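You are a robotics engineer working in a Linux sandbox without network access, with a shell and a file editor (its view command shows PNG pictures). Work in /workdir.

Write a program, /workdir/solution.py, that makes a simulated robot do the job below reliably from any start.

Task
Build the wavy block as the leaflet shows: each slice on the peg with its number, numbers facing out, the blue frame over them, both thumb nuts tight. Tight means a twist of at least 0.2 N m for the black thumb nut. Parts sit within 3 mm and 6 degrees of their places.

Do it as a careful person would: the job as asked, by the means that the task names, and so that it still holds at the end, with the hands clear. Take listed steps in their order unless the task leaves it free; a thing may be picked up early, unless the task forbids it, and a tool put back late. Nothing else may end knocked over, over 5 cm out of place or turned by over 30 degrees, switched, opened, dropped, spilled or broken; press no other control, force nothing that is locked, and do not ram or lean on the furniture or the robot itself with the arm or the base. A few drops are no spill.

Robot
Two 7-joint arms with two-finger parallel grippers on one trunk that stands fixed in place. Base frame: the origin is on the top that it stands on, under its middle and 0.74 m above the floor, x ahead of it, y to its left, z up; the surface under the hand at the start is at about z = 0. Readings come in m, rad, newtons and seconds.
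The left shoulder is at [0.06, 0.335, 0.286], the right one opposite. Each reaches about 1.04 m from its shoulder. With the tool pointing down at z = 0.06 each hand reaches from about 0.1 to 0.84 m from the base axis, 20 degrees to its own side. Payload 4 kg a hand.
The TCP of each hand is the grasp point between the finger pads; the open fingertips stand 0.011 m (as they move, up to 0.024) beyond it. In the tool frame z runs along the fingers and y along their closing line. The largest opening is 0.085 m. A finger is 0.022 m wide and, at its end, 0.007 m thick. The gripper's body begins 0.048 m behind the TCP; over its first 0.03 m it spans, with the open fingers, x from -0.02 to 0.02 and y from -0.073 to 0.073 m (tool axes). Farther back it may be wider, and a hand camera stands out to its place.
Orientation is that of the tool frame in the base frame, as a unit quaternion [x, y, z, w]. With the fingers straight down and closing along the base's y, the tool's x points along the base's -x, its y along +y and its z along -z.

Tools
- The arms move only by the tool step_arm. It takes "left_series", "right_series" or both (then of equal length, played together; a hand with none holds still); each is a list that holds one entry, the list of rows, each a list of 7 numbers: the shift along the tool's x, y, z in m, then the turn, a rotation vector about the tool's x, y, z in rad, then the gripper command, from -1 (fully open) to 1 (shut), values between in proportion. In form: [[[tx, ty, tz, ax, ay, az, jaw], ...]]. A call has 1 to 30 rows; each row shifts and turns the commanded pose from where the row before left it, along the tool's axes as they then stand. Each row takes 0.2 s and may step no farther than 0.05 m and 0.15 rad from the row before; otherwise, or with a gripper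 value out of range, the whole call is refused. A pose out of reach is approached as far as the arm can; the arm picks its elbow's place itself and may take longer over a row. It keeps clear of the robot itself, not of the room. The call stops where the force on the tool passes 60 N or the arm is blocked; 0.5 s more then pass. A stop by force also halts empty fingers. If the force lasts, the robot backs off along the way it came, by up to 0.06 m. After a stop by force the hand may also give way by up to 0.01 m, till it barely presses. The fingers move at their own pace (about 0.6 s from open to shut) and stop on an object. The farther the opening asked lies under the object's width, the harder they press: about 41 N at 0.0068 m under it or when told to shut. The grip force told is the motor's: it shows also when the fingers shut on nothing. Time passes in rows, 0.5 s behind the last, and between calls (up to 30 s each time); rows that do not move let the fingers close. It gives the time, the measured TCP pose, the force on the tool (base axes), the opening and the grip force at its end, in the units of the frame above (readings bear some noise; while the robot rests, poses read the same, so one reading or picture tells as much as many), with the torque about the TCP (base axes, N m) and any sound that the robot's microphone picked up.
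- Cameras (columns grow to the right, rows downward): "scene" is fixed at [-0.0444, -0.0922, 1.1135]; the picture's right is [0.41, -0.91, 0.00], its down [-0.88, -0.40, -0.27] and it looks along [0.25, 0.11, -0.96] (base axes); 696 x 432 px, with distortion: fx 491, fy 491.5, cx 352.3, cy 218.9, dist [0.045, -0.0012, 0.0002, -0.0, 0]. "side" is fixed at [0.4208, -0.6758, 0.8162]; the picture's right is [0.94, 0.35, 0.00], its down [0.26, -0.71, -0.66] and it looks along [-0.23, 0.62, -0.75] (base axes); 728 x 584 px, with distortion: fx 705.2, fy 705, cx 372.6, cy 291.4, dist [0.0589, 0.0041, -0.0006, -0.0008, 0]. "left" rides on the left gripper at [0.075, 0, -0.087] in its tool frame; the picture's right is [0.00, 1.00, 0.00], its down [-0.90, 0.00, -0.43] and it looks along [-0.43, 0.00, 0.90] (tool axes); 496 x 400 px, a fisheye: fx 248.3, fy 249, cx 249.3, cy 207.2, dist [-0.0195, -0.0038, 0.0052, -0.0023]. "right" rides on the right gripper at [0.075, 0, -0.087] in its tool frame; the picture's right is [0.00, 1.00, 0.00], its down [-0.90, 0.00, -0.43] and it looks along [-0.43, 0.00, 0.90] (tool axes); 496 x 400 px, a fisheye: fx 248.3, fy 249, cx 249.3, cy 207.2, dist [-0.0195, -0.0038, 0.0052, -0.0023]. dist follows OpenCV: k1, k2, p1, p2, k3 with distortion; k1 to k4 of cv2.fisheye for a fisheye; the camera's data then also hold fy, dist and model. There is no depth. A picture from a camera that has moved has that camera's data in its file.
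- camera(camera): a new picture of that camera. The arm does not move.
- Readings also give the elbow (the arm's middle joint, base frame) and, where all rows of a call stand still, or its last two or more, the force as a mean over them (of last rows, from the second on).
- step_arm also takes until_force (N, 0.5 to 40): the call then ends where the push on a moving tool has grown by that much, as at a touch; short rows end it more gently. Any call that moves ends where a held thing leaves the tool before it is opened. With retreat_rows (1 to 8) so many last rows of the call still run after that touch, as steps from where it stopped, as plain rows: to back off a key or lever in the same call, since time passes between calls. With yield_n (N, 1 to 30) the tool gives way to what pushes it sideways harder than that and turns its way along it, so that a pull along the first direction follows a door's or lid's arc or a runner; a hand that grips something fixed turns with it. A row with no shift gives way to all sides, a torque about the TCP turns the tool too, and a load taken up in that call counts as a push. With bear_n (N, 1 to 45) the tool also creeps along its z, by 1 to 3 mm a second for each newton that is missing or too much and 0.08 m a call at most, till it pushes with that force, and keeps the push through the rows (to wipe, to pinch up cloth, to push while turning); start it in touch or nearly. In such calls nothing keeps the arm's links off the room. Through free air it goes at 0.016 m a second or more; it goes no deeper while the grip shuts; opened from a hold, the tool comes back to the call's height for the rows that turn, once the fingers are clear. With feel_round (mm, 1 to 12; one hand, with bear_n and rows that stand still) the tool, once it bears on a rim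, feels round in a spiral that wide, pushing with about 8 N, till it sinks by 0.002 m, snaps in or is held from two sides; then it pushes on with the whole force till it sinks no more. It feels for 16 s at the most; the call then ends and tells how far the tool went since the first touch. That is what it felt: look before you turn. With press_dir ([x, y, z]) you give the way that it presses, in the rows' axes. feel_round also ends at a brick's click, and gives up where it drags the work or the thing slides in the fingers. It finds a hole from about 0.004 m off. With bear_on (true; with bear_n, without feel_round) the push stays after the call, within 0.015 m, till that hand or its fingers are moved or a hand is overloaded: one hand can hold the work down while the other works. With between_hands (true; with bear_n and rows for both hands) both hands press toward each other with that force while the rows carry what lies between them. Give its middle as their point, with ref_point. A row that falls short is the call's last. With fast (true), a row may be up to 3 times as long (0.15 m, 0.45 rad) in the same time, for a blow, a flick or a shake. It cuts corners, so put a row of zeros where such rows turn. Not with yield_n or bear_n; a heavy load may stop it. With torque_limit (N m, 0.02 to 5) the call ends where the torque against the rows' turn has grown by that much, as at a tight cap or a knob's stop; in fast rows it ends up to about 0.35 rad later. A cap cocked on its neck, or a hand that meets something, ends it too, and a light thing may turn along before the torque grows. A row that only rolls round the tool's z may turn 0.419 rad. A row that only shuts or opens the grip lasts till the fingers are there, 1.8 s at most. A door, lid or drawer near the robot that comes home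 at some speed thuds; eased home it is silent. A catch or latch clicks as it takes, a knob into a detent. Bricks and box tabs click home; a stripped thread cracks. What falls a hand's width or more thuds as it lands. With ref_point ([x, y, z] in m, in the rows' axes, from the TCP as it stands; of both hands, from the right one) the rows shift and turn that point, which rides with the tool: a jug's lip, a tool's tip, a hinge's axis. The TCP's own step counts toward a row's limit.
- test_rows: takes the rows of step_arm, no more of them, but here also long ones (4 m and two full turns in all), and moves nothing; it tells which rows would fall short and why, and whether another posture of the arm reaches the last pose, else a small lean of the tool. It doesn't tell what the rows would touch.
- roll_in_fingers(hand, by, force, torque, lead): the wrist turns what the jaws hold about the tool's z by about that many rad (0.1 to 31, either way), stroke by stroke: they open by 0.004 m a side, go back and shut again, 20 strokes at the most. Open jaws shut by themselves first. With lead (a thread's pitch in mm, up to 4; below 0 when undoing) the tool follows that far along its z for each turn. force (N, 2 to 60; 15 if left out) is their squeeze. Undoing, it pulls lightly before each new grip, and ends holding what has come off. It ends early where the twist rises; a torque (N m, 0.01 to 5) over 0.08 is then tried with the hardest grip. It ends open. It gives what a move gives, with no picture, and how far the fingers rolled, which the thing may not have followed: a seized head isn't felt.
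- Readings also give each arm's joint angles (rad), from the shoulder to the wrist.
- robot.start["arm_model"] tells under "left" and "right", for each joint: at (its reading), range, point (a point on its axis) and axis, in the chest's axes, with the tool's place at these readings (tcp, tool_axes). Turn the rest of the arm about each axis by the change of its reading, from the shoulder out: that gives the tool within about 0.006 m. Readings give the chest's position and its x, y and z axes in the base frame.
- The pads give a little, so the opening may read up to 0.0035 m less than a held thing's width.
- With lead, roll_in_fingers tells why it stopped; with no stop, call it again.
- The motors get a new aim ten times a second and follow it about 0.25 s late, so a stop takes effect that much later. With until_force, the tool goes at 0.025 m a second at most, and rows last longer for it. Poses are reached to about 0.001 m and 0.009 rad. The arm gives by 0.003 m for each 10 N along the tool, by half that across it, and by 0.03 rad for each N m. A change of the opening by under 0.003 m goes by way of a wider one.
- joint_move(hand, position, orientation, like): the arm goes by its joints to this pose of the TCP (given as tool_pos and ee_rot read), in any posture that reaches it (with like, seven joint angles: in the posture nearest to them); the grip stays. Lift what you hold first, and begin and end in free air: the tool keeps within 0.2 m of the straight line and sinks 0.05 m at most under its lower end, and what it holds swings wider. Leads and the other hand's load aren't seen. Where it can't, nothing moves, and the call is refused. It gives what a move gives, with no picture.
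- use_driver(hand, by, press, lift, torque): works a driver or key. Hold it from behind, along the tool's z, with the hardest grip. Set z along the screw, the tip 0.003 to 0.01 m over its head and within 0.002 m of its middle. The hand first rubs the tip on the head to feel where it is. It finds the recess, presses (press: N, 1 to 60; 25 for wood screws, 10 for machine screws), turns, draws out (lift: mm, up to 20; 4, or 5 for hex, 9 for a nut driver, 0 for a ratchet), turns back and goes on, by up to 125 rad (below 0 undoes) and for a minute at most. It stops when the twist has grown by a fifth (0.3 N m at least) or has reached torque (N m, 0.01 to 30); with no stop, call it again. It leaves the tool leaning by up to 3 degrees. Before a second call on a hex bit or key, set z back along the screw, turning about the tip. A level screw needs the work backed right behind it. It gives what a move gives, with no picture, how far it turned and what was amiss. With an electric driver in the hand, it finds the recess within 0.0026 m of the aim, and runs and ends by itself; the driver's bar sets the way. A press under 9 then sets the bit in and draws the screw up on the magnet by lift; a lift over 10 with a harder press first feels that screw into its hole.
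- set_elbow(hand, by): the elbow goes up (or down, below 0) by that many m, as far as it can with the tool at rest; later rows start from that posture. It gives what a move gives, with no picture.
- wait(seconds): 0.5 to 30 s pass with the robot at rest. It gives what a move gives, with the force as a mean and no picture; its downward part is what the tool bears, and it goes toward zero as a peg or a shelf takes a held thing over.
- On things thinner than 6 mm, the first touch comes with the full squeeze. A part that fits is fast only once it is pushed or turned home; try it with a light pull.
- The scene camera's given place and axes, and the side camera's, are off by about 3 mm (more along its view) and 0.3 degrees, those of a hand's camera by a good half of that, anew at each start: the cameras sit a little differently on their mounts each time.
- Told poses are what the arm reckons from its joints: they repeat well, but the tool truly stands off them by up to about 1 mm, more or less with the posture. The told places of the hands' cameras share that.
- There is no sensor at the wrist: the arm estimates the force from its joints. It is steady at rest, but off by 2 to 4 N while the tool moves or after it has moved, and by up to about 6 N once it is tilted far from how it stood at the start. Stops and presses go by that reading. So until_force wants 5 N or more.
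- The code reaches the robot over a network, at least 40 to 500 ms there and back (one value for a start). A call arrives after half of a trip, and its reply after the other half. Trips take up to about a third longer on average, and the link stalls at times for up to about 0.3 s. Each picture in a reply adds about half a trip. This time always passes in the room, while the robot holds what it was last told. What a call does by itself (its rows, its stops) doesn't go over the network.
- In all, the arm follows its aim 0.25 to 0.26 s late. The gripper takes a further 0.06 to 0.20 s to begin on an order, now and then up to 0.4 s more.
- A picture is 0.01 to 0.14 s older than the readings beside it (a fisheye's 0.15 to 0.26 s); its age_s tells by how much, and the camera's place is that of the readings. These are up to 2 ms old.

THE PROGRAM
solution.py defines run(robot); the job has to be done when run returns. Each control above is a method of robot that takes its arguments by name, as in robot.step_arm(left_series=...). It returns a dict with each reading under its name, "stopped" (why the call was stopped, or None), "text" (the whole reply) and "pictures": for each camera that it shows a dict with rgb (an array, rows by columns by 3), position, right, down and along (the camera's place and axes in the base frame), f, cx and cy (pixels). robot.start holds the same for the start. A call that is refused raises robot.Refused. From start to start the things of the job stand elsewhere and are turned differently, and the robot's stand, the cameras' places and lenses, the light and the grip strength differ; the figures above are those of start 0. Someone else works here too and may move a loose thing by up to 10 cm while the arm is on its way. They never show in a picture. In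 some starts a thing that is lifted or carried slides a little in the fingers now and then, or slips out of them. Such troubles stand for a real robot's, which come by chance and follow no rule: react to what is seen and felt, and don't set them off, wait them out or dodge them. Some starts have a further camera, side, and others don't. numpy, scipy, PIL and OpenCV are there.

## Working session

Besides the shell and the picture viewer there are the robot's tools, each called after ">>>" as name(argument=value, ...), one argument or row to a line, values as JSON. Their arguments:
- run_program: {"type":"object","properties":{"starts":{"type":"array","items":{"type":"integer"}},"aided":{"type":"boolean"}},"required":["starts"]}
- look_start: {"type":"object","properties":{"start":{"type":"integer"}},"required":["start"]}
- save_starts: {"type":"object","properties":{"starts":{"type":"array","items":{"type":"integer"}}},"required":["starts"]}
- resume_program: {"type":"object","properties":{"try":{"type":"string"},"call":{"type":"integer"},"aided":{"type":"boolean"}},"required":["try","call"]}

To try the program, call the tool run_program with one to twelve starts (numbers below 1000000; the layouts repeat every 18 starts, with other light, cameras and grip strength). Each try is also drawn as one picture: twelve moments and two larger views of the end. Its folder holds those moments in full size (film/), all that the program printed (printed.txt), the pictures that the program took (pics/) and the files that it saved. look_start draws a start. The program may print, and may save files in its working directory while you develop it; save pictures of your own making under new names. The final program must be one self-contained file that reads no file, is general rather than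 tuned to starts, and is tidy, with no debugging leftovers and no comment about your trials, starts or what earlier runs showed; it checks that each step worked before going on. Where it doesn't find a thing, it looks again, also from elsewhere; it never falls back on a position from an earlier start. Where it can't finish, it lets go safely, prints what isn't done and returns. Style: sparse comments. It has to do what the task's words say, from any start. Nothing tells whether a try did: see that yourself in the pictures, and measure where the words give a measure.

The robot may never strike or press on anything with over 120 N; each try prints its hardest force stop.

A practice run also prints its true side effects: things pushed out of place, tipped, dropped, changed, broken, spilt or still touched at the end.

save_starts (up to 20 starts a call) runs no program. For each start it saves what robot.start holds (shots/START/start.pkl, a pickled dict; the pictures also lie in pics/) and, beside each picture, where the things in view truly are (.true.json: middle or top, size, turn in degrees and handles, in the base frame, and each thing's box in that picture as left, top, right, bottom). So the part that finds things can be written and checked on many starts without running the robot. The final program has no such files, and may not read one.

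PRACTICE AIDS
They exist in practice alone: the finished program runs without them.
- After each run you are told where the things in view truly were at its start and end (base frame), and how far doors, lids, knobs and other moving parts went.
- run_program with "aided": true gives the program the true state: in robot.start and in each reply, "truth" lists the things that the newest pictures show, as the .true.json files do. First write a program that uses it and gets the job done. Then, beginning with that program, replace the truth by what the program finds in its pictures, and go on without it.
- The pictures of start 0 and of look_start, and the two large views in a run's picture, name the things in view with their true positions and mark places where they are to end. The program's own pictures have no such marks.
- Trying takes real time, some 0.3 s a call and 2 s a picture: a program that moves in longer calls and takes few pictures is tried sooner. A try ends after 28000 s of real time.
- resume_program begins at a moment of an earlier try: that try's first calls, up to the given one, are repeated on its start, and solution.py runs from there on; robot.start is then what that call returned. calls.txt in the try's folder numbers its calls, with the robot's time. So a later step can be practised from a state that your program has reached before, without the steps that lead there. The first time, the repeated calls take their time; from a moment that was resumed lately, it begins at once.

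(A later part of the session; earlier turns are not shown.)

```bash
cd /workdir && grep -n -B16 -A14 "did not stay" runs/008_start1/printed.txt | cut -c1-220; grep -n -B12 -A3 "slipped out" runs/008_start4/printed.txt | cut -c1-220; grep -h "^PLAN nut" runs/008_start4/printed.txt | cut -c1-30 | sort | uniq -c | sort -rn | head; grep -h "^PLAN slice5" runs/008_start1/printed.txt | cut -c1-32 | sort | uniq -c | sort -rn | head -20
```

```text
318-   #182 330.3 step_arm right  p=[0.2919, -0.1564, 0.0766] F=[0.2, 0.6, 1.7] w=0.0518 q7=-2.135  
319-   picture p069 right (#183) cpu=44
320-     grip True off nominal [0.1 -0.1 -0.6 | -0.3 -0.7 -0.1] support 0.79 fits 1
321-     plate [-0.4 -0.0 0.0 | -0.0 -0.1 0.0] support 0.90
322-     error [-0.7 0.6 11.6 | -0.2 0.3 -0.1]
323-   #184 331.5 step_arm right  p=[0.2912, -0.1571, 0.0752] F=[-1.3, 1.3, 2.2] w=0.0518 q7=-2.155  
324-   #185 332.7 step_arm right {'until_force': 9} p=[0.2907, -0.157, 0.0737] F=[-0.5, 1.2, 5.1] w=0.0518 q7=-2.155 stopped in row 3 (right hand): TOUCH's line, as far along as the tool got 
325-   #186 338.5 step_arm right {'bear_n': 12, 'feel_round': 3} p=[0.2909, -0.1535, 0.0645] F=[-0.2, 1.7, 2.5] w=0.0518 q7=-2.138 stopped in row 2 (right hand): it sank and bears again, or is held from two sides; the co
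326-   picture p070 right (#187) cpu=44
327-     grip True off nominal [1.6 0.1 1.7 | 0.6 -0.9 -0.2] support 0.71 fits 1
328-     plate [-0.4 -0.4 0.0 | 0.0 -0.1 0.0] support 0.86
329-     error [-1.7 0.2 1.7 | 1.0 -0.1 -0.2]
330-   #188 340.0 step_arm right  p=[0.2909, -0.1535, 0.0644] F=[0.7, 2.1, 1.5] w=0.0659 q7=-2.14  
331-   #189 341.5 step_arm right  p=[0.2906, -0.1531, 0.1556] F=[0.6, 1.2, 0.9] w=0.0659 q7=-2.173  
332-   picture p071 right (#190) cpu=44
333-     plate [0.1 -0.1 -0.3 | -0.0 -0.2 0.0] support 0.91
334:trying again: the slice did not stay on its place
335-PLAN slice5(0.291,-0.148,-90) left ('fit', 0.0, 0.0, 0.0) final=True goal=[ 0.291  -0.1483] q=[1.1251 0.6709 0.     1.4068 0.0056 1.0679 0.4449] -> [1.1251 0.6728 0.     1.3971 0.0041 1.0791 0.4447]
336-   #191 345.0 joint_move right  p=[0.5175, -0.3291, 0.3467] F=[-0.6, 1.4, 3.3] w=0.0659 q7=-2.169  
337-   #192 346.1 step_arm left  p=[0.3925, 0.2261, 0.3234] F=[-0.1, 1.0, -0.5] w=0.0742 q7=0.452  
338-   #193 349.0 joint_move left  p=[0.2906, -0.1533, 0.1526] F=[0.9, 1.5, -0.4] w=0.0742 q7=0.426  
339-   picture p072 left (#194) cpu=44
340-     follow slice5(0.291,-0.148,-90) moved [0.0 0.0 0.0 | 0.0 0.0 0.0] there=False doubt=-0.11 support 0.74
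341-     see: new [] gone ['slice5(0.291,-0.148,-90)'] missing ['slice']
342-planning anew: the slice is not as it seemed
343-   picture p073 left (#195) cpu=45
344-   picture p074 scene (#196) cpu=45
345-   #197 355.7 joint_move left  p=[0.3921, 0.226, 0.3238] F=[0.3, 0.3, 1.1] w=0.0742 q7=0.433  
346-   #198 362.8 joint_move right  p=[0.2685, -0.1203, 0.3] F=[0.2, 0.4, 1.0] w=0.0659 q7=0.016  
347-   picture p075 right (#199) cpu=47
348-   picture p076 scene (#200) cpu=49
478-   #292 806.2 joint_move left  p=[0.2906, 0.174, 0.1535] F=[1.1, -2.9, -1.3] w=0.0252 q7=2.539  
479-   #293 807.6 step_arm left  p=[0.2902, 0.1736, 0.0836] F=[0.7, 0.4, -0.3] w=0.0252 q7=2.505  
480-   picture p101 left (#294) cpu=39
481-     hole [ 0.4 -0.2  0. ] contrast 0.76
482-     plate [-0.2 0.2 0.3 | -0.0 0.0 -0.0] support 0.86
483-   #295 809.0 step_arm left  p=[0.2921, 0.174, 0.076] F=[-0.4, -0.2, 0.5] w=0.0252 q7=2.505  
484-   picture p102 left (#296) cpu=39
485-     hole [0. 0. 0.] contrast 0.81
486-     plate [-0.2 0.1 0.2 | -0.0 0.0 0.0] support 0.86
487-   #297 810.4 step_arm left  p=[0.2925, 0.1727, 0.0761] F=[-0.4, -0.5, 0.1] w=0.0252 q7=2.503  
488-   #298 812.3 step_arm left {'until_force': 6} p=[0.2928, 0.1738, 0.0681] F=[2.1, -0.1, -4.0] w=0.0252 q7=2.489 stopped in row 6 (left hand): TOUCH's line, as far along as the tool got 
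489-   #299 816.6 step_arm left {'bear_n': 5, 'torque_limit': 0.4} p=[0.2672, 0.1429, 0.0745] F=[-4.1, 4.4, -1.6] w=0.0 q7=3.0 stopped in row 17 (left hand): the held thing left the tool; the commanded pose is now the me
490:trying again: the nut slipped out of the fingers
491-   #300 818.0 step_arm left  p=[0.2684, 0.1406, 0.1302] F=[-1.3, -1.6, -2.3] w=0.0 q7=3.03  
492-   picture p103 scene (#301) cpu=39
493-   #302 828.5 joint_move left  p=[0.2693, 0.1198, 0.2994] F=[0.3, -0.5, -2.1] w=0.0 q7=0.021  
      6 PLAN nut(0.413,-0.270,0) right
      6 PLAN nut(0.413,-0.269,0) right
      6 PLAN nut(0.412,-0.270,0) right
      5 PLAN nut(0.413,-0.269,-0) righ
      4 PLAN nut(0.414,-0.270,0) right
      4 PLAN nut(0.414,-0.270,-0) righ
      3 PLAN nut(0.412,-0.269,-0) righ
      2 PLAN nut(0.412,-0.269,0) right
      2 PLAN nut(0.411,0.252,-0) right
      1 PLAN nut(0.551,0.415,-0) left 
      8 PLAN slice5(-0.005,-0.479,-170) 
      7 PLAN slice5(-0.005,-0.480,-170) 
      2 PLAN slice5(-0.007,-0.477,-1) ri
      2 PLAN slice5(-0.005,-0.477,10) ri
      2 PLAN slice5(-0.004,-0.479,11) ri
      2 PLAN slice5(-0.004,-0.479,10) ri
      2 PLAN slice5(-0.004,-0.479,-169) 
      1 PLAN slice5(0.383,-0.429,-91) ri
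      1 PLAN slice5(0.291,-0.148,-90) le
      1 PLAN slice5(0.004,-0.465,177) ri
      1 PLAN slice5(0.004,-0.459,175) ri
      1 PLAN slice5(0.004,-0.457,175) ri
      1 PLAN slice5(-0.008,-0.487,-173) 
      1 PLAN slice5(-0.007,-0.477,179) r
      1 PLAN slice5(-0.007,-0.473,-2) ri
      1 PLAN slice5(-0.007,-0.473,-1) ri
      1 PLAN slice5(-0.007,-0.471,-176) 
      1 PLAN slice5(-0.007,-0.470,178) r
      1 PLAN slice5(-0.007,-0.470,-2) ri
      1 PLAN slice5(-0.007,-0.462,-2) ri
```

```bash
cd /workdir && ls && wc -l src/* && cat build.sh && du -sh runs
```

```text
ba1.pkl
ba1.py
ba2.pkl
ba2.py
build.sh
dev.py
ed.py
exp1.py
exp2.py
exp_lib.py
ident.pkl
lib0.py
mont.py
o1.txt
o2.txt
old
pics
runs
shots
solution.py
src
src_bak1
st1.py
start0
t1.py
t10.py
t11.py
t12.py
t13.py
t13.txt
t14.py
t15.py
t16.py
t17.py
t18.py
t19.py
t2.py
t20.py
t21.py
t22.py
t3.py
t4.py
t5.py
t6.py
t7.py
t8.py
t9.py
v
  139 src/a_core.py
  133 src/b_arm.py
  156 src/c_shapes.py
  205 src/d_fit.py
   99 src/e_find.py
  190 src/f_scene.py
  246 src/g_rig.py
  139 src/h_plan.py
  358 src/i_job.py
   72 src/z_debug.py
 1737 total
#!/bin/bash
# build.sh [final] | build.sh dev | build.sh exp file
cd /workdir
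python3 - "$@" <<'PY'
import sys,glob
a=sys.argv[1:]
fs=sorted(glob.glob('src/[a-y]_*.py'))
if a[0] in('dev','exp'): fs+=['src/z_debug.py']
if a[0]=='exp': fs+=a[1:]
open('solution.py','w').write('\n\n'.join(open(f).read().rstrip('\n')+'\n' for f in fs))
PY
python3 -c "exec(open('solution.py').read())" && wc -l solution.py
2.8G	runs
```

```bash
cd /workdir && cat src/a_core.py src/b_arm.py src/c_shapes.py
```

```text
import collections
import functools
import itertools

import cv2
import numpy as np
from scipy import ndimage
from scipy.optimize import linear_sum_assignment
from scipy.spatial.transform import Rotation

HANDS = ("left", "right")
X, Y, Z = np.eye(3)
MM = 1e-3


def other_hand(hand):
    return HANDS[hand == "left"]


# ---------------------------------------------------------------- rigid motions

def turn(vector):
    return Rotation.from_rotvec(vector).as_matrix()


def pose(position=(0, 0, 0), axes=None):
    T = np.eye(4)
    T[:3, 3] = position
    if axes is not None:
        T[:3, :3] = axes
    return T


def twist(six):
    return pose(six[:3], turn(six[3:]))


def untwist(T):
    return np.r_[T[:3, 3], Rotation.from_matrix(T[:3, :3]).as_rotvec()]


def inv(T):
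    return pose(-T[:3, :3].T @ T[:3, 3], T[:3, :3].T)


def apply(T, points):
    return np.asarray(points, float) @ T[:3, :3].T + T[:3, 3]


def flat(x, y, yaw, z=0.0):
    return pose((x, y, z), turn(Z * yaw))


def yaw_of(T):
    return float(np.arctan2(T[1, 0], T[0, 0]))


def raised(T, height):
    return pose(Z * height) @ T


def gap(A, B):
    six = untwist(inv(A) @ B)
    return np.linalg.norm(six[:3]), np.linalg.norm(six[3:])


def wrap(angle):
    return (angle + np.pi) % (2 * np.pi) - np.pi


def unit(v):
    return v / (np.linalg.norm(v, axis=-1, keepdims=True) + 1e-12)


def tool_down(position, yaw):
    """The tool pointing down, with its x (the camera's side) toward yaw."""
    return pose(position, turn(Z * yaw) @ np.diag([1.0, -1.0, -1.0]))


HALF_TURN = flat(0, 0, np.pi)


# ---------------------------------------------------------------- cameras

class View:
    def __init__(self, picture):
        self.rgb = np.ascontiguousarray(picture["rgb"], np.uint8)
        self.height, self.width = self.rgb.shape[:2]
        axes = np.c_[picture["right"], picture["down"], picture["along"]]
        self.told = pose(picture["position"], Rotation.from_matrix(axes).as_matrix())
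        self.T = self.told
        self.focal = np.array([picture["f"], picture.get("fy", picture["f"])], float)
        self.centre = np.array([picture["cx"], picture["cy"]], float)
        self.dist = np.r_[np.ravel(picture.get("dist", [])), np.zeros(5)][:5]
        self.fisheye = picture.get("model") == "fisheye"

    @property
    def eye(self):
        return self.T[:3, 3]

    def bend(self, angle):
        k, a2 = self.dist, angle * angle
        return angle * (1 + a2 * (k[0] + a2 * (k[1] + a2 * (k[2] + a2 * k[3]))))

    def lens(self, c):
        if self.fisheye:
            r = np.hypot(c[..., 0], c[..., 1]) + 1e-12
            angle = np.minimum(np.arctan2(r, c[..., 2]), 1.45)
            xy = c[..., :2] * (self.bend(angle) / r)[..., None]
        else:
            k1, k2, p1, p2, k3 = self.dist
            x, y = np.moveaxis(np.clip(c[..., :2] / np.maximum(c[..., 2:], 1e-3), -2, 2), -1, 0)
            r2 = x * x + y * y
            scale = 1 + r2 * (k1 + r2 * (k2 + r2 * k3))
            xy = np.stack([x * scale + 2 * p1 * x * y + p2 * (r2 + 2 * x * x),
                           y * scale + p1 * (r2 + 2 * y * y) + 2 * p2 * x * y], -1)
        return xy * self.focal + self.centre

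    def project(self, points):
        return self.lens((np.asarray(points, float) - self.eye) @ self.T[:3, :3])

    def rays(self, pixels):
        pixels = np.asarray(pixels, float)
        xy = (pixels - self.centre) / self.focal
        if self.fisheye:
            r = np.linalg.norm(xy, axis=-1, keepdims=True) + 1e-12
            angle = r.copy()
            for _ in range(6):
                angle = np.minimum(angle + r - self.bend(angle), 1.45)
            c = np.concatenate([xy / r * np.sin(angle), np.cos(angle)], -1)
        else:
            c = np.concatenate([xy, np.ones_like(xy[..., :1])], -1)
            for _ in range(8):
                c[..., :2] += (pixels - self.lens(c)) / self.focal
        return unit(c) @ self.T[:3, :3].T

    def on_level(self, pixels, height):
        d = self.rays(pixels)
        return self.eye + d * ((height - self.eye[2]) / np.minimum(d[..., 2:], -1e-3))
# ---------------------------------------------------------------- arms

CAMERA_IN_TOOL = pose((0.075, 0, -0.0876), Rotation.from_matrix(
    np.c_[[0, 1, 0], [-0.903, 0, -0.4296], [-0.4296, 0, 0.903]]).as_matrix())
WIDEST = 0.085


def finger_reach(opening):
    """How far the fingertips stand beyond the TCP."""
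    return np.sqrt(0.0571 ** 2 - (opening / 2 - 0.0049) ** 2) - 0.032


def hand_balls(opening):
    """The hand as rows of x, y, z, radius in the tool frame."""
    tip, half = finger_reach(opening), opening / 2
    balls = [(0, 0, -0.068, 0.021), (0, 0, -0.112, 0.044), (0, 0, -0.165, 0.042), (0, 0, -0.215, 0.04),
             (0, 0, -0.262, 0.042), (0.081, 0, -0.099, 0.025), (0.055, 0, -0.16, 0.024)]
    for s in (-1, 1):
        for x in (-0.0075, 0, 0.0075):
            balls += [(x, s * (half + 0.0037), tip - 0.004, 0.004), (x, s * (half + 0.0045), tip - 0.011, 0.0045)]
        for x in (-0.005, 0.005):
            balls += [(x, s * (half + 0.007), tip - 0.021, 0.007), (x, s * (half + 0.009), tip - 0.032, 0.009)]
        balls += [(0, s * (half + 0.014), tip - 0.047, 0.016), (0, s * (0.6 * half + 0.029), -0.066, 0.02),
                  (0, s * 0.025, -0.069, 0.021), (0, s * 0.045, -0.092, 0.024), (0.052, s * 0.03, -0.16, 0.022),
                  (0, s * 0.015, -0.31, 0.047)]
    return np.array(balls)


def spin(axis, angles):
    K = np.cross(np.eye(3), axis)
    angles = np.asarray(angles)[..., None, None]
    return np.eye(3) + np.sin(angles) * K + (1 - np.cos(angles)) * (K @ K)


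class Arm:
    def __init__(self, model, chest):
        points, axes = np.array(model["point"], float), unit(np.array(model["axis"], float))
        tool = pose(model["tcp"], np.array(model["tool_axes"]).T)
        for i, angle in enumerate(model["at"]):
            back = pose(points[i]) @ pose(axes=turn(-axes[i] * angle)) @ pose(-points[i])
            points[i + 1:], axes[i + 1:] = apply(back, points[i + 1:]), axes[i + 1:] @ back[:3, :3].T
            tool = back @ tool
        self.points, self.axes = points + chest, np.round(axes)
        self.signs = self.axes.sum(1)
        self.tool = pose(tool[:3, 3] + chest, np.round(tool[:3, :3]))
        self.range = np.array(model["range"], float)
        self.shoulder = self.points[1]
        self.upper = self.points[3, 2] - self.points[1, 2]
        self.fore = self.points[5, 2] - self.points[3, 2]
        self.wrist = self.tool[2, 3] - self.points[5, 2]

    def forward(self, q):
        """Tool poses and the places of the joints for rows of joint angles."""
        q = np.atleast_2d(q)
        R, t = np.tile(np.eye(3), (len(q), 1, 1)), np.zeros((len(q), 3))
        joints = []
        for i, point in enumerate(self.points):
            joints.append(R @ point + t)
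            R = R @ spin(self.axes[i], q[:, i])
            t = joints[-1] - R @ point
        T = np.tile(np.eye(4), (len(q), 1, 1))
        T[:, :3, :3], T[:, :3, 3] = R @ self.tool[:3, :3], R @ self.tool[:3, 3] + t
        return T, np.stack(joints, 1)

    def inverse(self, T, swivel=0.0, flip=False):
        """Elbow-up joint angles for rows of tool poses, and how far each is inside the arm's limits."""
        T = np.reshape(T, (-1, 4, 4))
        wrist = T[:, :3, 3] - T[:, :3, 2] * self.wrist
        aim, q = wrist - self.shoulder, np.zeros((len(T), 7))
        q[:, 2] = swivel * self.signs[2]
        for _ in range(4):
            bend = ((aim ** 2).sum(1) - self.upper ** 2 - self.fore ** 2) / (2 * self.upper * self.fore)
            q[:, 3] = np.arccos(np.clip(bend, -1, 1))
            out = self.fore * np.sin(q[:, 3])
            vx, vy, vz = out * np.cos(q[:, 2]), out * np.sin(q[:, 2]), self.upper + self.fore * np.cos(q[:, 3])
            slope = np.arccos(np.clip(aim[:, 2] / np.hypot(vx, vz), -1, 1))
            q[:, 1] = slope - np.arctan2(vx, vz)
            q[:, 0] = wrap(np.arctan2(aim[:, 1], aim[:, 0]) - np.arctan2(vy, np.hypot(vx, vz) * np.sin(slope)))
            reached, joints = self.forward(q * self.signs)
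            miss = wrist - joints[:, 5]
            aim = aim + miss
        W = self.tool[:3, :3] @ reached[:, :3, :3].transpose(0, 2, 1) @ T[:, :3, :3] @ self.tool[:3, :3].T
        side = np.where(flip, -1.0, 1.0)
        q[:, 5] = side * np.arccos(np.clip(W[:, 2, 2], -1, 1))
        q[:, 4] = np.arctan2(side * W[:, 1, 2], side * W[:, 0, 2])
        q[:, 6] = np.arctan2(side * W[:, 2, 1], -side * W[:, 2, 0])
        q = q * self.signs
        return q, np.where(np.linalg.norm(miss, axis=1) < 0.001, self.slack(q), -1.0)

    def slack(self, q):
        room = np.minimum(q - self.range[:, 0], self.range[:, 1] - q)
        return np.minimum(room.min(-1), q[..., 3] - 0.3)

    def balls(self, q, opening, load=None):
        """Centres and radii of balls that cover the forearm, the hand and its load; the upper arm's come first."""
        T, joints = self.forward(q)
        part = np.linspace(0, 1, 8)[:, None]
        upper = joints[:, 1:2] * (1 - part) + joints[:, 3:4] * part
        fore = joints[:, 3:4] * (1 - part[1:]) + joints[:, 5:6] * part[1:]
        hand = hand_balls(opening) if load is None else np.r_[hand_balls(opening), load]
        centres = hand[:, :3] @ T[:, :3, :3].transpose(0, 2, 1) + T[:, None, :3, 3]
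        return np.concatenate([upper, fore, centres], 1), np.r_[np.full(8, 0.058), np.full(7, 0.05), hand[:, 3]]


UPPER_BALLS, ARM_BALLS = 8, 15


# ---------------------------------------------------------------- distances

def box_distance(points, T, boxes):
    local = (points - T[:3, 3]) @ T[:3, :3]
    out = np.abs(local[..., None, :] - boxes.mean(1)) - (boxes[:, 1] - boxes[:, 0]) / 2
    return (np.linalg.norm(np.maximum(out, 0), axis=-1) + np.minimum(out.max(-1), 0)).min(-1)


def rod_distance(points, a, b, radius):
    way = np.subtract(b, a)
    part = np.clip((points - a) @ way / (way @ way), 0, 1)
    return np.linalg.norm(points - a - part[..., None] * way, axis=-1) - radius


def ball_distance(points, centres, radii):
    squares = (points ** 2).sum(-1)[..., None] - 2 * points @ np.swapaxes(centres, -1, -2)
    return (np.sqrt(np.maximum(squares + (centres ** 2).sum(-1)[..., None, :], 0)) - radii).min(-1)


MAST_FOOT = np.array([[(-0.115, -0.03, 0.06), (0.078, 0.03, 0.108)]])
ROBOT_RODS = [((0, 0, -0.01), (0, 0, 0.03), 0.05), ((0, 0, 0.1), (-0.15, 0, 1.0), 0.022),
              ((0.06, 0.33, 0), (0.06, 0.33, 0.286), 0.05), ((0.06, -0.33, 0), (0.06, -0.33, 0.286), 0.05)]


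def stand_distance(points):
    return np.min([box_distance(points, np.eye(4), MAST_FOOT)] + [rod_distance(points, *rod) for rod in ROBOT_RODS], axis=0)
# ---------------------------------------------------------------- the parts, in mm in their own frames

PITCH, STUD, STUD_TOP, PEG_TOP, FOOT, PLATE_TOP = 18.6, 114.1, 30.0, 8.4, 8.0, 11.5
FRAME_HEIGHT, NUT_HEIGHT, NUT_RADIUS, NUT_BOSS, NUT_HOLE = 13.6, 15.0, 12.8, 5.0, 3.3
# Height of each slice's top at its left edge, middle and right edge: on the numbered end, then on the far end.
SLICE_TOPS = {1: ((50.2, 45.5, 41.7), (47.0, 43.1, 40.9)), 2: ((41.5, 40.4, 41.9), (41.0, 41.7, 44.8)),
              3: ((42.2, 46.6, 52.0), (45.0, 50.3, 57.0)), 4: ((52.5, 58.0, 62.0), (57.8, 64.2, 68.3)),
              5: ((62.2, 63.6, 62.5), (68.4, 69.7, 68.1)), 6: ((62.3, 59.2, 55.1), (67.9, 63.6, 58.1)),
              7: ((54.8, 51.2, 49.4), (57.6, 52.6, 48.9)), 8: ((49.3, 50.0, 53.3), (48.6, 47.6, 49.7))}


class Shape:
    """Points along a part's edges, with the faces that meet there, and the boxes that make up its bulk."""

    def __init__(self, colour, margin, anchor):
        """The search for it steps by the margin and starts from the anchor, a point that shows its colour."""
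        self.colour, self.margin, self.anchor = colour, margin * MM, np.array(anchor) * MM
        self.rows, self.boxes = [], []

    def curve(self, points, face_a, face_b, weight=1.0, polarity=0, outer=True):
        points = np.asarray(points, float)
        count = len(points) - 1
        faces = [np.broadcast_to(unit(np.asarray(f, float)), (count, 3)) for f in (face_a, face_b)]
        self.rows.append(np.c_[(points[1:] + points[:-1]) / 2 * MM, unit(np.diff(points, axis=0)), *faces,
                               np.tile([weight, polarity, outer], (count, 1))])

    def line(self, a, b, face_a, face_b, count, **how):
        self.curve(np.linspace(a, b, count + 3)[1:-1], face_a, face_b, **how)

    def ring(self, centre, radius, face, outward=1, count=20, **how):
        angle = np.linspace(0, 2 * np.pi, count + 1)
        spokes = np.c_[np.cos(angle), np.sin(angle), 0 * angle]
        side = unit(spokes[1:] + spokes[:-1])
        self.curve(centre + radius / np.cos(np.pi / count) * spokes, face if face is not None else side,
                   outward * side, **how)

    def outline(self, low, high, z, face, counts, outward=1, sides=range(4), **how):
        corners = [(low[0], low[1], z), (high[0], low[1], z), (high[0], high[1], z), (low[0], high[1], z)]
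        for i in sides:
            side = outward * (-Y, X, Y, -X)[i]
            self.line(corners[i], corners[(i + 1) % 4], side if face is None else face, side, counts[i % 2], **how)

    def solid(self, low, high):
        self.boxes.append((np.array(low) * MM, np.array(high) * MM))

    def done(self, hull=None):
        rows = np.concatenate(self.rows)
        self.points, self.along, self.face_a, self.face_b = (rows[:, i:i + 3] for i in (0, 3, 6, 9))
        self.weight, self.polarity, outer = rows[:, 12], rows[:, 13], np.flatnonzero(rows[:, 14])
        self.outer = outer[np.unique(np.linspace(0, len(outer) - 1, 56).astype(int))]
        self.boxes = np.array(self.boxes)
        self.hull = self.boxes if hull is None else np.array(hull) * MM
        self.low, self.high = self.hull[:, 0].min(0), self.hull[:, 1].max(0)
        self.middle, self.radius = (self.low + self.high) / 2, np.linalg.norm(self.high - self.low) / 2
        balls = []
        for low, high in self.hull:
            cell = (high - low) / np.ceil((high - low) / 0.0185)
            centres = itertools.product(*(np.arange(a + c / 2, b, c) for a, b, c in zip(low, high, cell)))
            balls += [(*centre, 0.42 * np.linalg.norm(cell)) for centre in centres]
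        self.balls = np.array(balls)
        return self


def plate_shape():
    """Origin in the middle of the top, x toward peg 8, the labels on the side of -y."""
    s = Shape("dark", 11, (0, -20, 0))
    s.outline((-155.1, -60.1), (155.1, 60.1), 0, Z, (40, 16), weight=0.5)
    s.outline((-155.1, -60.1), (155.1, 60.1), -10.6, None, (30, 12), weight=0.25)
    s.solid((-155, -60, -PLATE_TOP), (155, 60, 0))
    for x in (np.arange(8) - 3.5) * PITCH:
        for sides, weight in (((0, 2), 1.0), ((1, 3), 0.5)):
            s.outline((x - 7.45, -56.55), (x + 7.45, -41.5), 0.8, Z, (4, 3), sides=sides, weight=weight,
                      polarity=1, outer=False)
        s.outline((x - 3.5, 1.4), (x + 3.5, 14.6), PEG_TOP, Z, (2, 4), weight=0.4, outer=False)
        s.solid((x - 3.5, 1.4, 0), (x + 3.5, 14.6, PEG_TOP))
    for x in (-STUD, STUD):
        s.ring((x, 0, 7.75), 8.9, Z, outer=False)
        s.solid((x - 3, -3, 0), (x + 3, 3, STUD_TOP))
        s.solid((x - 6.3, -6.3, 0), (x + 6.3, 6.3, 7.7))
    return s.done()


def frame_shape():
    s = Shape("blue", 4, (0, 32, 7))
    for z, face, weight in ((FRAME_HEIGHT, Z, 1.0), (0.3, -Z, 0.5)):
        s.outline((-85.1, -37.8), (85.1, 37.8), z, face, (30, 0), sides=(0, 2), weight=weight)
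        s.outline((-75.6, -27.2), (75.6, 27.2), z, face, (26, 10), outward=-1, weight=weight)
        for k in (-1, 1):
            s.line((k * 130, -16, z), (k * 130, 16, z), face, k * X, 8, weight=weight)
            s.ring((k * STUD, 0, z), 3.6, face, outward=-1, count=12, weight=float(z > 1), outer=False)
            for j in (-1, 1):
                s.line((k * 85.1, j * 16, z), (k * 85.1, j * 37.8, z), face, k * X, 5, weight=weight)
                s.line((k * 85.1, j * 16, z), (k * 130, j * 16, z), face, j * Y, 8, weight=weight)
    for k in (-1, 1):
        for a, b in (((-85.1, k * 27.2), (85.1, k * 37.8)), ((k * 75.6, -37.8), (k * 85.1, 37.8)),
                     ((k * 84, -16), (k * 130, 16))):
            s.solid((*np.minimum(a, b), 0.3), (*np.maximum(a, b), FRAME_HEIGHT))
    return s.done()


def nut_shape():
    s = Shape("dull", 3, (0, 0, 10))
    s.ring((0, 0, NUT_HEIGHT), NUT_RADIUS - 0.2, Z, count=36)
    s.ring((0, 0, NUT_HEIGHT), NUT_HOLE, Z, outward=-1, count=12, outer=False)
    s.ring((0, 0, NUT_BOSS), NUT_RADIUS - 0.2, -Z, count=36, weight=0.5)
    for a, b in ((11.4, 4.7), (8.7, 8.7), (4.7, 11.4)):
        s.solid((-a, -b, NUT_BOSS), (a, b, NUT_HEIGHT))
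    return s.done([((-12.5, -12.5, 0), (12.5, 12.5, NUT_HEIGHT))])


def slice_shape(number):
    """Origin in the middle of the bottom, x toward the next slice, the number on the side of -y."""
    s = Shape("pale", 4, (0, 0, 25))
    x = np.linspace(-9, 9, 8)
    curves = [np.polyfit([-9, 0, 9], heights, 2) for heights in SLICE_TOPS[number]]
    tops = {-1: np.polyval(curves[0], x), 1: np.polyval(curves[1], x)}
    rise = (tops[1] - tops[-1]) / 52
    for j in (-1, 1):
        slope = np.diff(tops[j]) / np.diff(x)
        s.curve(np.c_[x, np.full(8, j * 26), tops[j]], np.c_[-slope, -rise[1:], np.ones(7)], j * Y)
        for k, end in ((-1, 0), (1, -1)):
            s.line((k * 9, j * 26, FOOT), (k * 9, j * 26, tops[j][end]), k * X, j * Y, 12)
            s.line((k * 9, j * 34.1, 0), (k * 9, j * 34.1, FOOT), k * X, j * Y, 2)
            for z, face in ((FOOT - 0.3, Z), (0, -Z)):
                s.line((k * 9, j * 26, z), (k * 9, j * 34.1, z), face, k * X, 2)
        for z, face in ((FOOT - 0.3, Z), (0, -Z)):
            s.line((-9, j * 34.1, z), (9, j * 34.1, z), face, j * Y, 5)
    for k, end in ((-1, 0), (1, -1)):
        slope = np.diff(tops[-1] + tops[1])[end] / np.diff(x)[end] / 2
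        s.line((k * 9, -26, tops[-1][end]), (k * 9, 26, tops[1][end]), (-slope, -rise[end], 1), k * X, 14)
        s.line((k * 9, -26, 0), (k * 9, 26, 0), -Z, k * X, 16)
    feet = (-9, -34.1, 0), (9, 34.1, FOOT - 0.3)
    s.solid(*feet)
    for a, b in ((0, 2), (2, 5), (5, 7)):
        s.solid((x[a], -26, 0), (x[b], 26, min(tops[-1][a:b + 1].min(), tops[1][a:b + 1].min())))

    def top(x, y):
        return np.c_[x, y, np.polyval(curves[0], x) * (26 - y) / 52 + np.polyval(curves[1], x) * (26 + y) / 52] * MM

    x = np.linspace(-6.5, 6.5, 9)
    s.red_line = top(x, 15.1 * np.sin(2 * np.pi * (x + (number - 4.5) * PITCH) / 56.1 + 0.6))
    s.roof = top(*np.array(list(itertools.product((-5, 0, 5), np.linspace(-22, 22, 9)))).T)
    return s.done([feet, ((-9, -26, 0), (9, 26, np.max(SLICE_TOPS[number])))])


def leaflet_shape():
    """Origin in the middle of the board's lower edge, y up along its face."""
    s = Shape("pale", 12, (0, 20, 0))
    s.outline((-210, 0), (210, 297), 0, Z, (24, 20), sides=(0, 1, 3))
    s.solid((-210, 0, -4), (210, 297, 0))
    return s.done()


PLATE, FRAME, NUT, LEAFLET = plate_shape(), frame_shape(), nut_shape(), leaflet_shape()
SLICES = {number: slice_shape(number) for number in SLICE_TOPS}
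LEAFLET_LEAN = pose((0, 0, 0.002), turn(X * 1.09))
```

```bash
cd /workdir && cat src/i_job.py
```

```text
# ---------------------------------------------------------------- the job

IN_HAND = np.array([0.01, 0.003, 0.01, 0.05, 0.2, 0.05])
PLATE_PLAY = np.array([0.001, 0.001, 0.001, 0.004, 0.004, 0.004])
PEGS = {n: pose(X * (n - 4.5) * PITCH * MM) for n in SLICES}
FRAME_SEAT = pose(Z * FOOT * MM)
NUT_SEATS = [pose(np.array([side * STUD, 0, FOOT + FRAME_HEIGHT]) * MM) for side in (-1, 1)]
# Its bevelled edges make a slice look this much farther from the camera than it is.
BEVEL = pose((-0.0008, 0, -0.0006))
NUT_TORQUE = 0.45
ATTEMPTS = 8


class Changed(Trouble):
    """The thing is not where, or not what, the plan took it for."""


class Job:
    def __init__(self, robot):
        self.scene = Scene()
        self.rig = Rig(robot, self.scene)
        self.planner = Planner(self.rig)
        self.plate_for = {}
        self.tight = set()

    @property
    def plate(self):
        return self.scene.of("plate")[0]

    def build(self):
        for camera in ("scene", *HANDS):
            self.scene.see(self.rig.read(camera, self.rig.state["pictures"][camera]))
        self.search(lambda: self.scene.of("plate") and self.scene.of("leaflet"))
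        if not self.scene.of("plate"):
            raise Trouble("the base plate was not found")
        for hand in HANDS:
            self.persist(self.calibrate, hand)
        self.search(lambda: not self.scene.missing())
        for number in SLICES:
            self.persist(self.add_slice, number)
        self.persist(self.add_frame)
        for _ in NUT_SEATS:
            self.persist(self.add_nut)

    def persist(self, step, *arguments):
        for attempt in range(ATTEMPTS):
            try:
                return step(*arguments)
            except Trouble as trouble:
                if attempt == ATTEMPTS - 1:
                    raise
                print(f"trying again: {trouble}")
                self.free_hands()

    def undone(self):
        placed = [t.number or t.kind for t in self.scene.things if t.home is not None]
        left = [f"slice {n}" for n in SLICES if n not in placed] + ["the frame"] * ("frame" not in placed)
        return left + ["a thumb nut"] * (len(NUT_SEATS) - len(self.tight))

    # Looking

    def look(self, camera, focus=None):
        picture = self.rig.picture(camera)
        self.scene.see(picture, focus)
        return picture

    def lookouts(self):
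        """Tool poses from which the hands' cameras cover the table."""
        views = [(0.3, 0.0, 0.0), (0.3, 0.9, 0.0), (0.3, -0.8, 0.0), (0.35, 0.4, np.pi), (0.35, -0.5, np.pi),
                 (0.27, 1.7, 0.0), (0.4, -1.1, 0.6), (0.3, 0.5, 1.6), (0.3, -0.4, -1.6)]
        for (radius, bearing, camera), (hand, side) in itertools.product(views, zip(HANDS, (1, -1))):
            place = self.rig.arms[hand].shoulder * (1, 1, 0) + radius * turn(Z * side * bearing) @ X
            yield hand, tool_down(place + Z * 0.3, side * (bearing + camera))

    def search(self, found, near=None):
        """Looks from one place after another, the nearest first, until what is wanted has been found."""
        views = list(self.lookouts())
        if near is not None:
            views.sort(key=lambda view: np.linalg.norm(view[1][:3, 3] - near))
        for hand, T in views:
            if found():
                return
            q, cost = self.rig.posture(hand, [T], (WIDEST,))
            if cost < np.inf:
                try:
                    self.rig.go(hand, q)
                except Trouble:
                    continue
                self.look(hand)
                if not found():
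                    self.look("scene")

    def find(self, kind, number=None):
        def candidates():
            return [t for t in self.scene.of(kind) if t.loose and t.number == number]

        if not candidates():
            self.look("scene")
            self.search(candidates, self.scene.last_seen)
        if not candidates():
            raise Trouble(f"{kind} {number or ''} was not found")
        return min(candidates(), key=lambda t: t.blur)

    def calibrate(self, hand):
        """Measures the plate, and the camera's seat on the hand, from four sides."""
        rig, plate, postures = self.rig, self.plate, []
        for yaw in steps(4):
            options = [plate.T @ pose((shift, 0, 0.12)) @ flat(0, 0, yaw) @ tool_down(-0.02 * X, 0) for shift in (0, 0.04, -0.04)]
            options = [rig.posture(hand, [T], (WIDEST,)) for T in options]
            postures += [q for q, cost in options if cost < np.inf][:1]
        if len(postures) < 3:
            raise Trouble(f"the {hand} hand cannot reach over the plate")
        postures.sort(key=lambda q: q[6], reverse=bool(rig.joints(hand)[6] > 0))
        rig.make_room(hand, postures)
        pictures = []
        for q in postures:
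            rig.travel(hand, q)
            pictures.append(rig.picture(hand) if pictures else self.look(hand))
        T, mount, support = fit_mount(plate.T, pictures, self.scene.others(plate))
        if support < 0.7:
            raise Trouble(f"the {hand} camera does not see the plate clearly")
        plate.T, plate.blur, self.plate_for[hand], rig.mount[hand] = T, 0.0, T, mount
        self.look("scene")

    def adopt(self, hand):
        """The arms disagree a little on where things are; takes this one's word."""
        self.plate.T = self.plate_for[hand]
        for thing in self.scene.things:
            if thing.home is not None:
                thing.T = self.plate.T @ thing.home

    def plate_in(self, picture):
        T, support, _ = fit(PLATE, self.plate.T, [picture], PLATE_PLAY, (3, 2, 1.5), self.scene.others(self.plate))
        return T if support > 0.45 else self.plate.T

    # Taking and letting go

    def fetch(self, thing, plan):
        rig, hand, hold = self.rig, plan.hand, plan.grasp
        self.adopt(hand)
        planned, number = thing.T, thing.number
        rig.go(hand, plan.pick, hold.opening)
        self.look(hand, thing)
        shift, angle = gap(planned, thing.T)
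        if thing not in self.scene.things or thing.number != number or shift > 0.02 or angle > 0.25:
            raise Changed(f"the {thing.kind} is not as it seemed")
        if self.planner.reach(hand, thing, thing.T, hold)[1] == np.inf:
            raise Changed(f"no room for the hand at the {thing.kind}")
        fingers = hand_balls(hold.opening)
        lowest = (apply(thing.T @ hold.pose, fingers[:, :3])[:, 2] - fingers[:, 3]).min()
        top = apply(thing.T, box_rim(thing.shape.hull))[..., 2].max()
        for height in (top + 0.008 - lowest, 0):
            if not rig.line(hand, raised(thing.T @ hold.pose, height), **({} if height else {"until_force": 10})):
                raise Trouble(f"the fingers met something over the {thing.kind}")
            planned, picture = thing.T, rig.picture(hand)
            self.scene.follow(thing, picture, True)
            shift, angle = gap(planned, thing.T)
            if thing not in self.scene.things or shift > 0.004 or angle > 0.08:
                raise Changed(f"the {thing.kind} has moved")
        rig.grip(hand, 0)
        if abs(rig.width(hand) - hold.width) > 0.003:
            rig.grip(hand, hold.opening)
            raise Trouble(f"the fingers did not close on the {thing.kind} as they should")
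        thing.hand, thing.grip, thing.hold = hand, inv(hold.pose), hold
        rig.line(hand, raised(rig.aim[hand], HOVER))

    def measure_grip(self, thing, picture):
        """Finds where the thing sits in the fingers, in case it has slid."""
        tool, best = picture.tool, (None, -1.0)
        slides = [(0, 0, 0)] + sorted(itertools.product((0, -0.005, 0.005), (0, 0.005, 0.01), (0, -0.17, 0.17)),
                                      key=lambda slide: np.count_nonzero(slide))[1:]
        for x, z, angle in slides:
            T, support, _ = fit(thing.shape, tool @ twist([x, 0, z, 0, angle, 0]) @ thing.grip, [picture], IN_HAND,
                                others=self.scene.others(thing, self.plate), axes=tool[:3, :3])
            best = max(best, (T, support), key=lambda result: result[1])
            if best[1] > 0.7:
                break
        if best[1] < 0.45:
            return False
        thing.T, thing.grip = best[0], inv(tool) @ best[0]
        return True

    def release(self, thing, T):
        rig, hand = self.rig, thing.hand
        thing.hand, thing.T, thing.blur = None, T, 0.001
        rig.grip(hand, min(thing.hold.opening, thing.hold.width + 0.014))
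        rig.line(hand, raised(rig.aim[hand], HOVER))

    def set_down(self, thing, spot, place):
        rig, hand = self.rig, thing.hand
        rig.go(hand, place)
        picture = self.look(hand)
        if rig.room_distance(apply(spot, thing.shape.balls[:, :3]), floor=-1).min() < 0.018:
            raise Changed("the free spot is taken")
        if thing.kind != "nut":
            self.measure_grip(thing, picture)
        rig.line(hand, raised(spot, 0.015) @ inv(thing.grip))
        if thing.kind != "nut":
            self.measure_grip(thing, rig.picture(hand))
        rig.line(hand, raised(spot, 0.008) @ inv(thing.grip))
        rig.line(hand, raised(rig.aim[hand], -0.012), step=0.003, until_force=6)
        self.release(thing, spot)

    def free_hands(self):
        """Lifts the hands clear and sets down what they hold."""
        rig = self.rig
        for hand in HANDS:
            thing, rise = rig.held(hand), 0.13 - rig.tool(hand)[2, 3]
            rig.aim[hand] = rig.tool(hand)
            if rise > 0.02:
                rig.line(hand, raised(rig.aim[hand], rise), step=0.02)
            if thing:
                hold = thing.hold._replace(pose=inv(thing.grip))
                _, spot, place = self.planner.setting_down(hand, thing, hold, None, self.planner.spots(thing), None)
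                if spot is None:
                    raise Trouble(f"no free spot for the {thing.kind}")
                self.set_down(thing, spot, place)

    def bring(self, kind, number, homes):
        """Gets the thing into a hand and over its home on the plate."""
        for _ in range(ATTEMPTS):
            thing = self.find(kind, number)
            plan = self.planner.plan(thing, homes)
            try:
                self.fetch(thing, plan)
            except Changed as change:
                print(f"planning anew: {change}")
                self.free_hands()
                self.look(plan.hand)
                continue
            except Trouble:
                self.planner.failures[thing, plan.hand, plan.grasp.name] += 1
                raise
            if plan.final:
                self.rig.go(plan.hand, plan.place)
                return thing, inv(self.plate.T) @ plan.goal
            self.set_down(thing, plan.goal, plan.place)
        raise Trouble(f"the {kind} could not be picked up")

    # Fitting

    def sight(self, thing, home):
        """The thing's home as the hand's camera sees it, and the commanded tool pose in the thing's frame."""
        picture = self.rig.picture(thing.hand)
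        if not self.measure_grip(thing, picture):
            raise Trouble(f"the {thing.kind} cannot be made out in the fingers")
        shift, angle = gap(inv(thing.grip), thing.hold.pose)
        if angle > 0.4 or shift > 0.015:
            raise Trouble(f"the {thing.kind} has slid too far in the fingers")
        goal = self.plate_in(picture) @ home @ (BEVEL if thing.kind == "slice" else np.eye(4))
        return goal, inv(thing.T) @ self.rig.aim[thing.hand]

    def line_up(self, thing, home, height):
        for _ in range(3):
            goal, tool = self.sight(thing, home)
            error = untwist(inv(goal @ pose(Z * height)) @ thing.T)
            self.rig.line(thing.hand, goal @ pose(Z * height) @ tool)
            if np.linalg.norm(error[:2]) < 0.0012 and np.linalg.norm(error[3:]) < 0.02:
                break

    def press_home(self, thing, home, height):
        """Lowers the lined-up thing from the given height and tells whether it has come to sit on its home."""
        rig, hand = self.rig, thing.hand
        level = rig.tool(hand)[2, 3] - height
        rig.line(hand, raised(rig.aim[hand], -height - 0.003), step=0.003, until_force=9)
        if rig.tool(hand)[2, 3] > level + 0.002:
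            rig.feel(hand)
        goal, _ = self.sight(thing, home)
        error = untwist(inv(goal) @ thing.T)
        return np.abs(error[:3]).max() < 0.002 and np.linalg.norm(error[3:]) < 0.06

    def seat(self, thing, home, height):
        for _ in range(4):
            self.line_up(thing, home, height)
            if self.press_home(thing, home, height):
                break
            rise = height - (inv(self.plate.T @ home) @ thing.T)[2, 3]
            self.rig.line(thing.hand, raised(self.rig.aim[thing.hand], max(rise, 0.002)))
        else:
            raise Trouble(f"the {thing.kind} does not go onto its place")
        hand = thing.hand
        self.release(thing, self.plate.T @ home)
        picture = self.rig.picture(hand)
        goal = self.plate_in(picture) @ home
        T, support, _ = fit(thing.shape, goal, [picture], ANYHOW, others=self.scene.others(thing, self.plate))
        shift, angle = gap(goal, T)
        if support < 0.4 or shift > 0.003 or angle > 0.08:
            thing.T = T
            raise Trouble(f"the {thing.kind} did not stay on its place")
        thing.home = home

    def add_slice(self, number):
        thing, home = self.bring("slice", number, [PEGS[number]])
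        goal, tool = self.sight(thing, home)
        self.rig.line(thing.hand, goal @ pose((0.004, 0, 0.08)) @ tool)
        self.rig.line(thing.hand, goal @ pose((0.003, 0, 0.013)) @ tool, until_force=10)
        self.seat(thing, home, 0.011)

    def add_frame(self):
        thing, home = self.bring("frame", None, [FRAME_SEAT])
        self.line_up(thing, home, 0.067)
        if not self.rig.line(thing.hand, raised(self.rig.aim[thing.hand], -0.041), until_force=9):
            raise Trouble("the frame does not pass over the slices")
        self.seat(thing, home, 0.026)

    # The nuts

    def measure_nut(self, nut, picture):
        shift, contrast = find_hole(picture, picture.tool @ nut.grip, (0.007, 0.007))
        if contrast < 0.1:
            raise Trouble("the nut cannot be made out in the fingers")
        nut.grip = nut.grip @ pose(shift)
        nut.T = picture.tool @ nut.grip

    def start_nut(self, nut, home):
        """Sets the nut on its stud and turns it until the thread holds."""
        rig, hand = self.rig, nut.hand
        tip = home @ pose(Z * (STUD_TOP - FOOT - FRAME_HEIGHT) * MM)
        rig.line(hand, self.plate.T @ tip @ pose(Z * 0.012) @ inv(nut.grip))
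        for _ in range(2):
            picture = rig.picture(hand)
            self.measure_nut(nut, picture)
            rig.line(hand, self.plate_in(picture) @ tip @ pose(Z * 0.005) @ inv(nut.T) @ rig.aim[hand])
        rig.line(hand, raised(rig.aim[hand], -0.011), step=0.002, until_force=6)
        rig.twirl(hand, 4.0, nut.grip[:3, 3])
        return not rig.line(hand, raised(rig.aim[hand], 0.004), step=0.001, until_force=6)

    def add_nut(self):
        seats = [seat for seat in NUT_SEATS
                 if not any(t.home is not None and gap(t.home, seat)[0] < 0.01 for t in self.scene.of("nut"))]
        nut, home = self.bring("nut", None, seats)
        rig, hand = self.rig, nut.hand
        if not self.start_nut(nut, home):
            raise Trouble("the nut's thread did not catch")
        nut.hand, nut.home, nut.T = None, home, self.plate.T @ home
        rig.aim[hand] = rig.tool(hand)
        for _ in range(6):
            reply = rig.call("roll_in_fingers", hand=hand, by=31, force=20, torque=NUT_TORQUE, lead=1.0)
            if "torque" in (reply["stopped"] or ""):
                self.tight.add(nut)
                break
        rig.aim[hand], rig.opening[hand] = rig.tool(hand), rig.width(hand)
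        rig.picture(hand)
        rig.line(hand, raised(rig.aim[hand], HOVER))
        rig.picture(hand)


def run(robot):
    job = Job(robot)
    try:
        job.build()
    except Trouble as trouble:
        print(f"giving up: {trouble}")
    try:
        job.free_hands()
    except Trouble as trouble:
        print(f"the hands could not be cleared: {trouble}")
    print("not done: " + ", ".join(job.undone()) if job.undone() else "the block is built")
```

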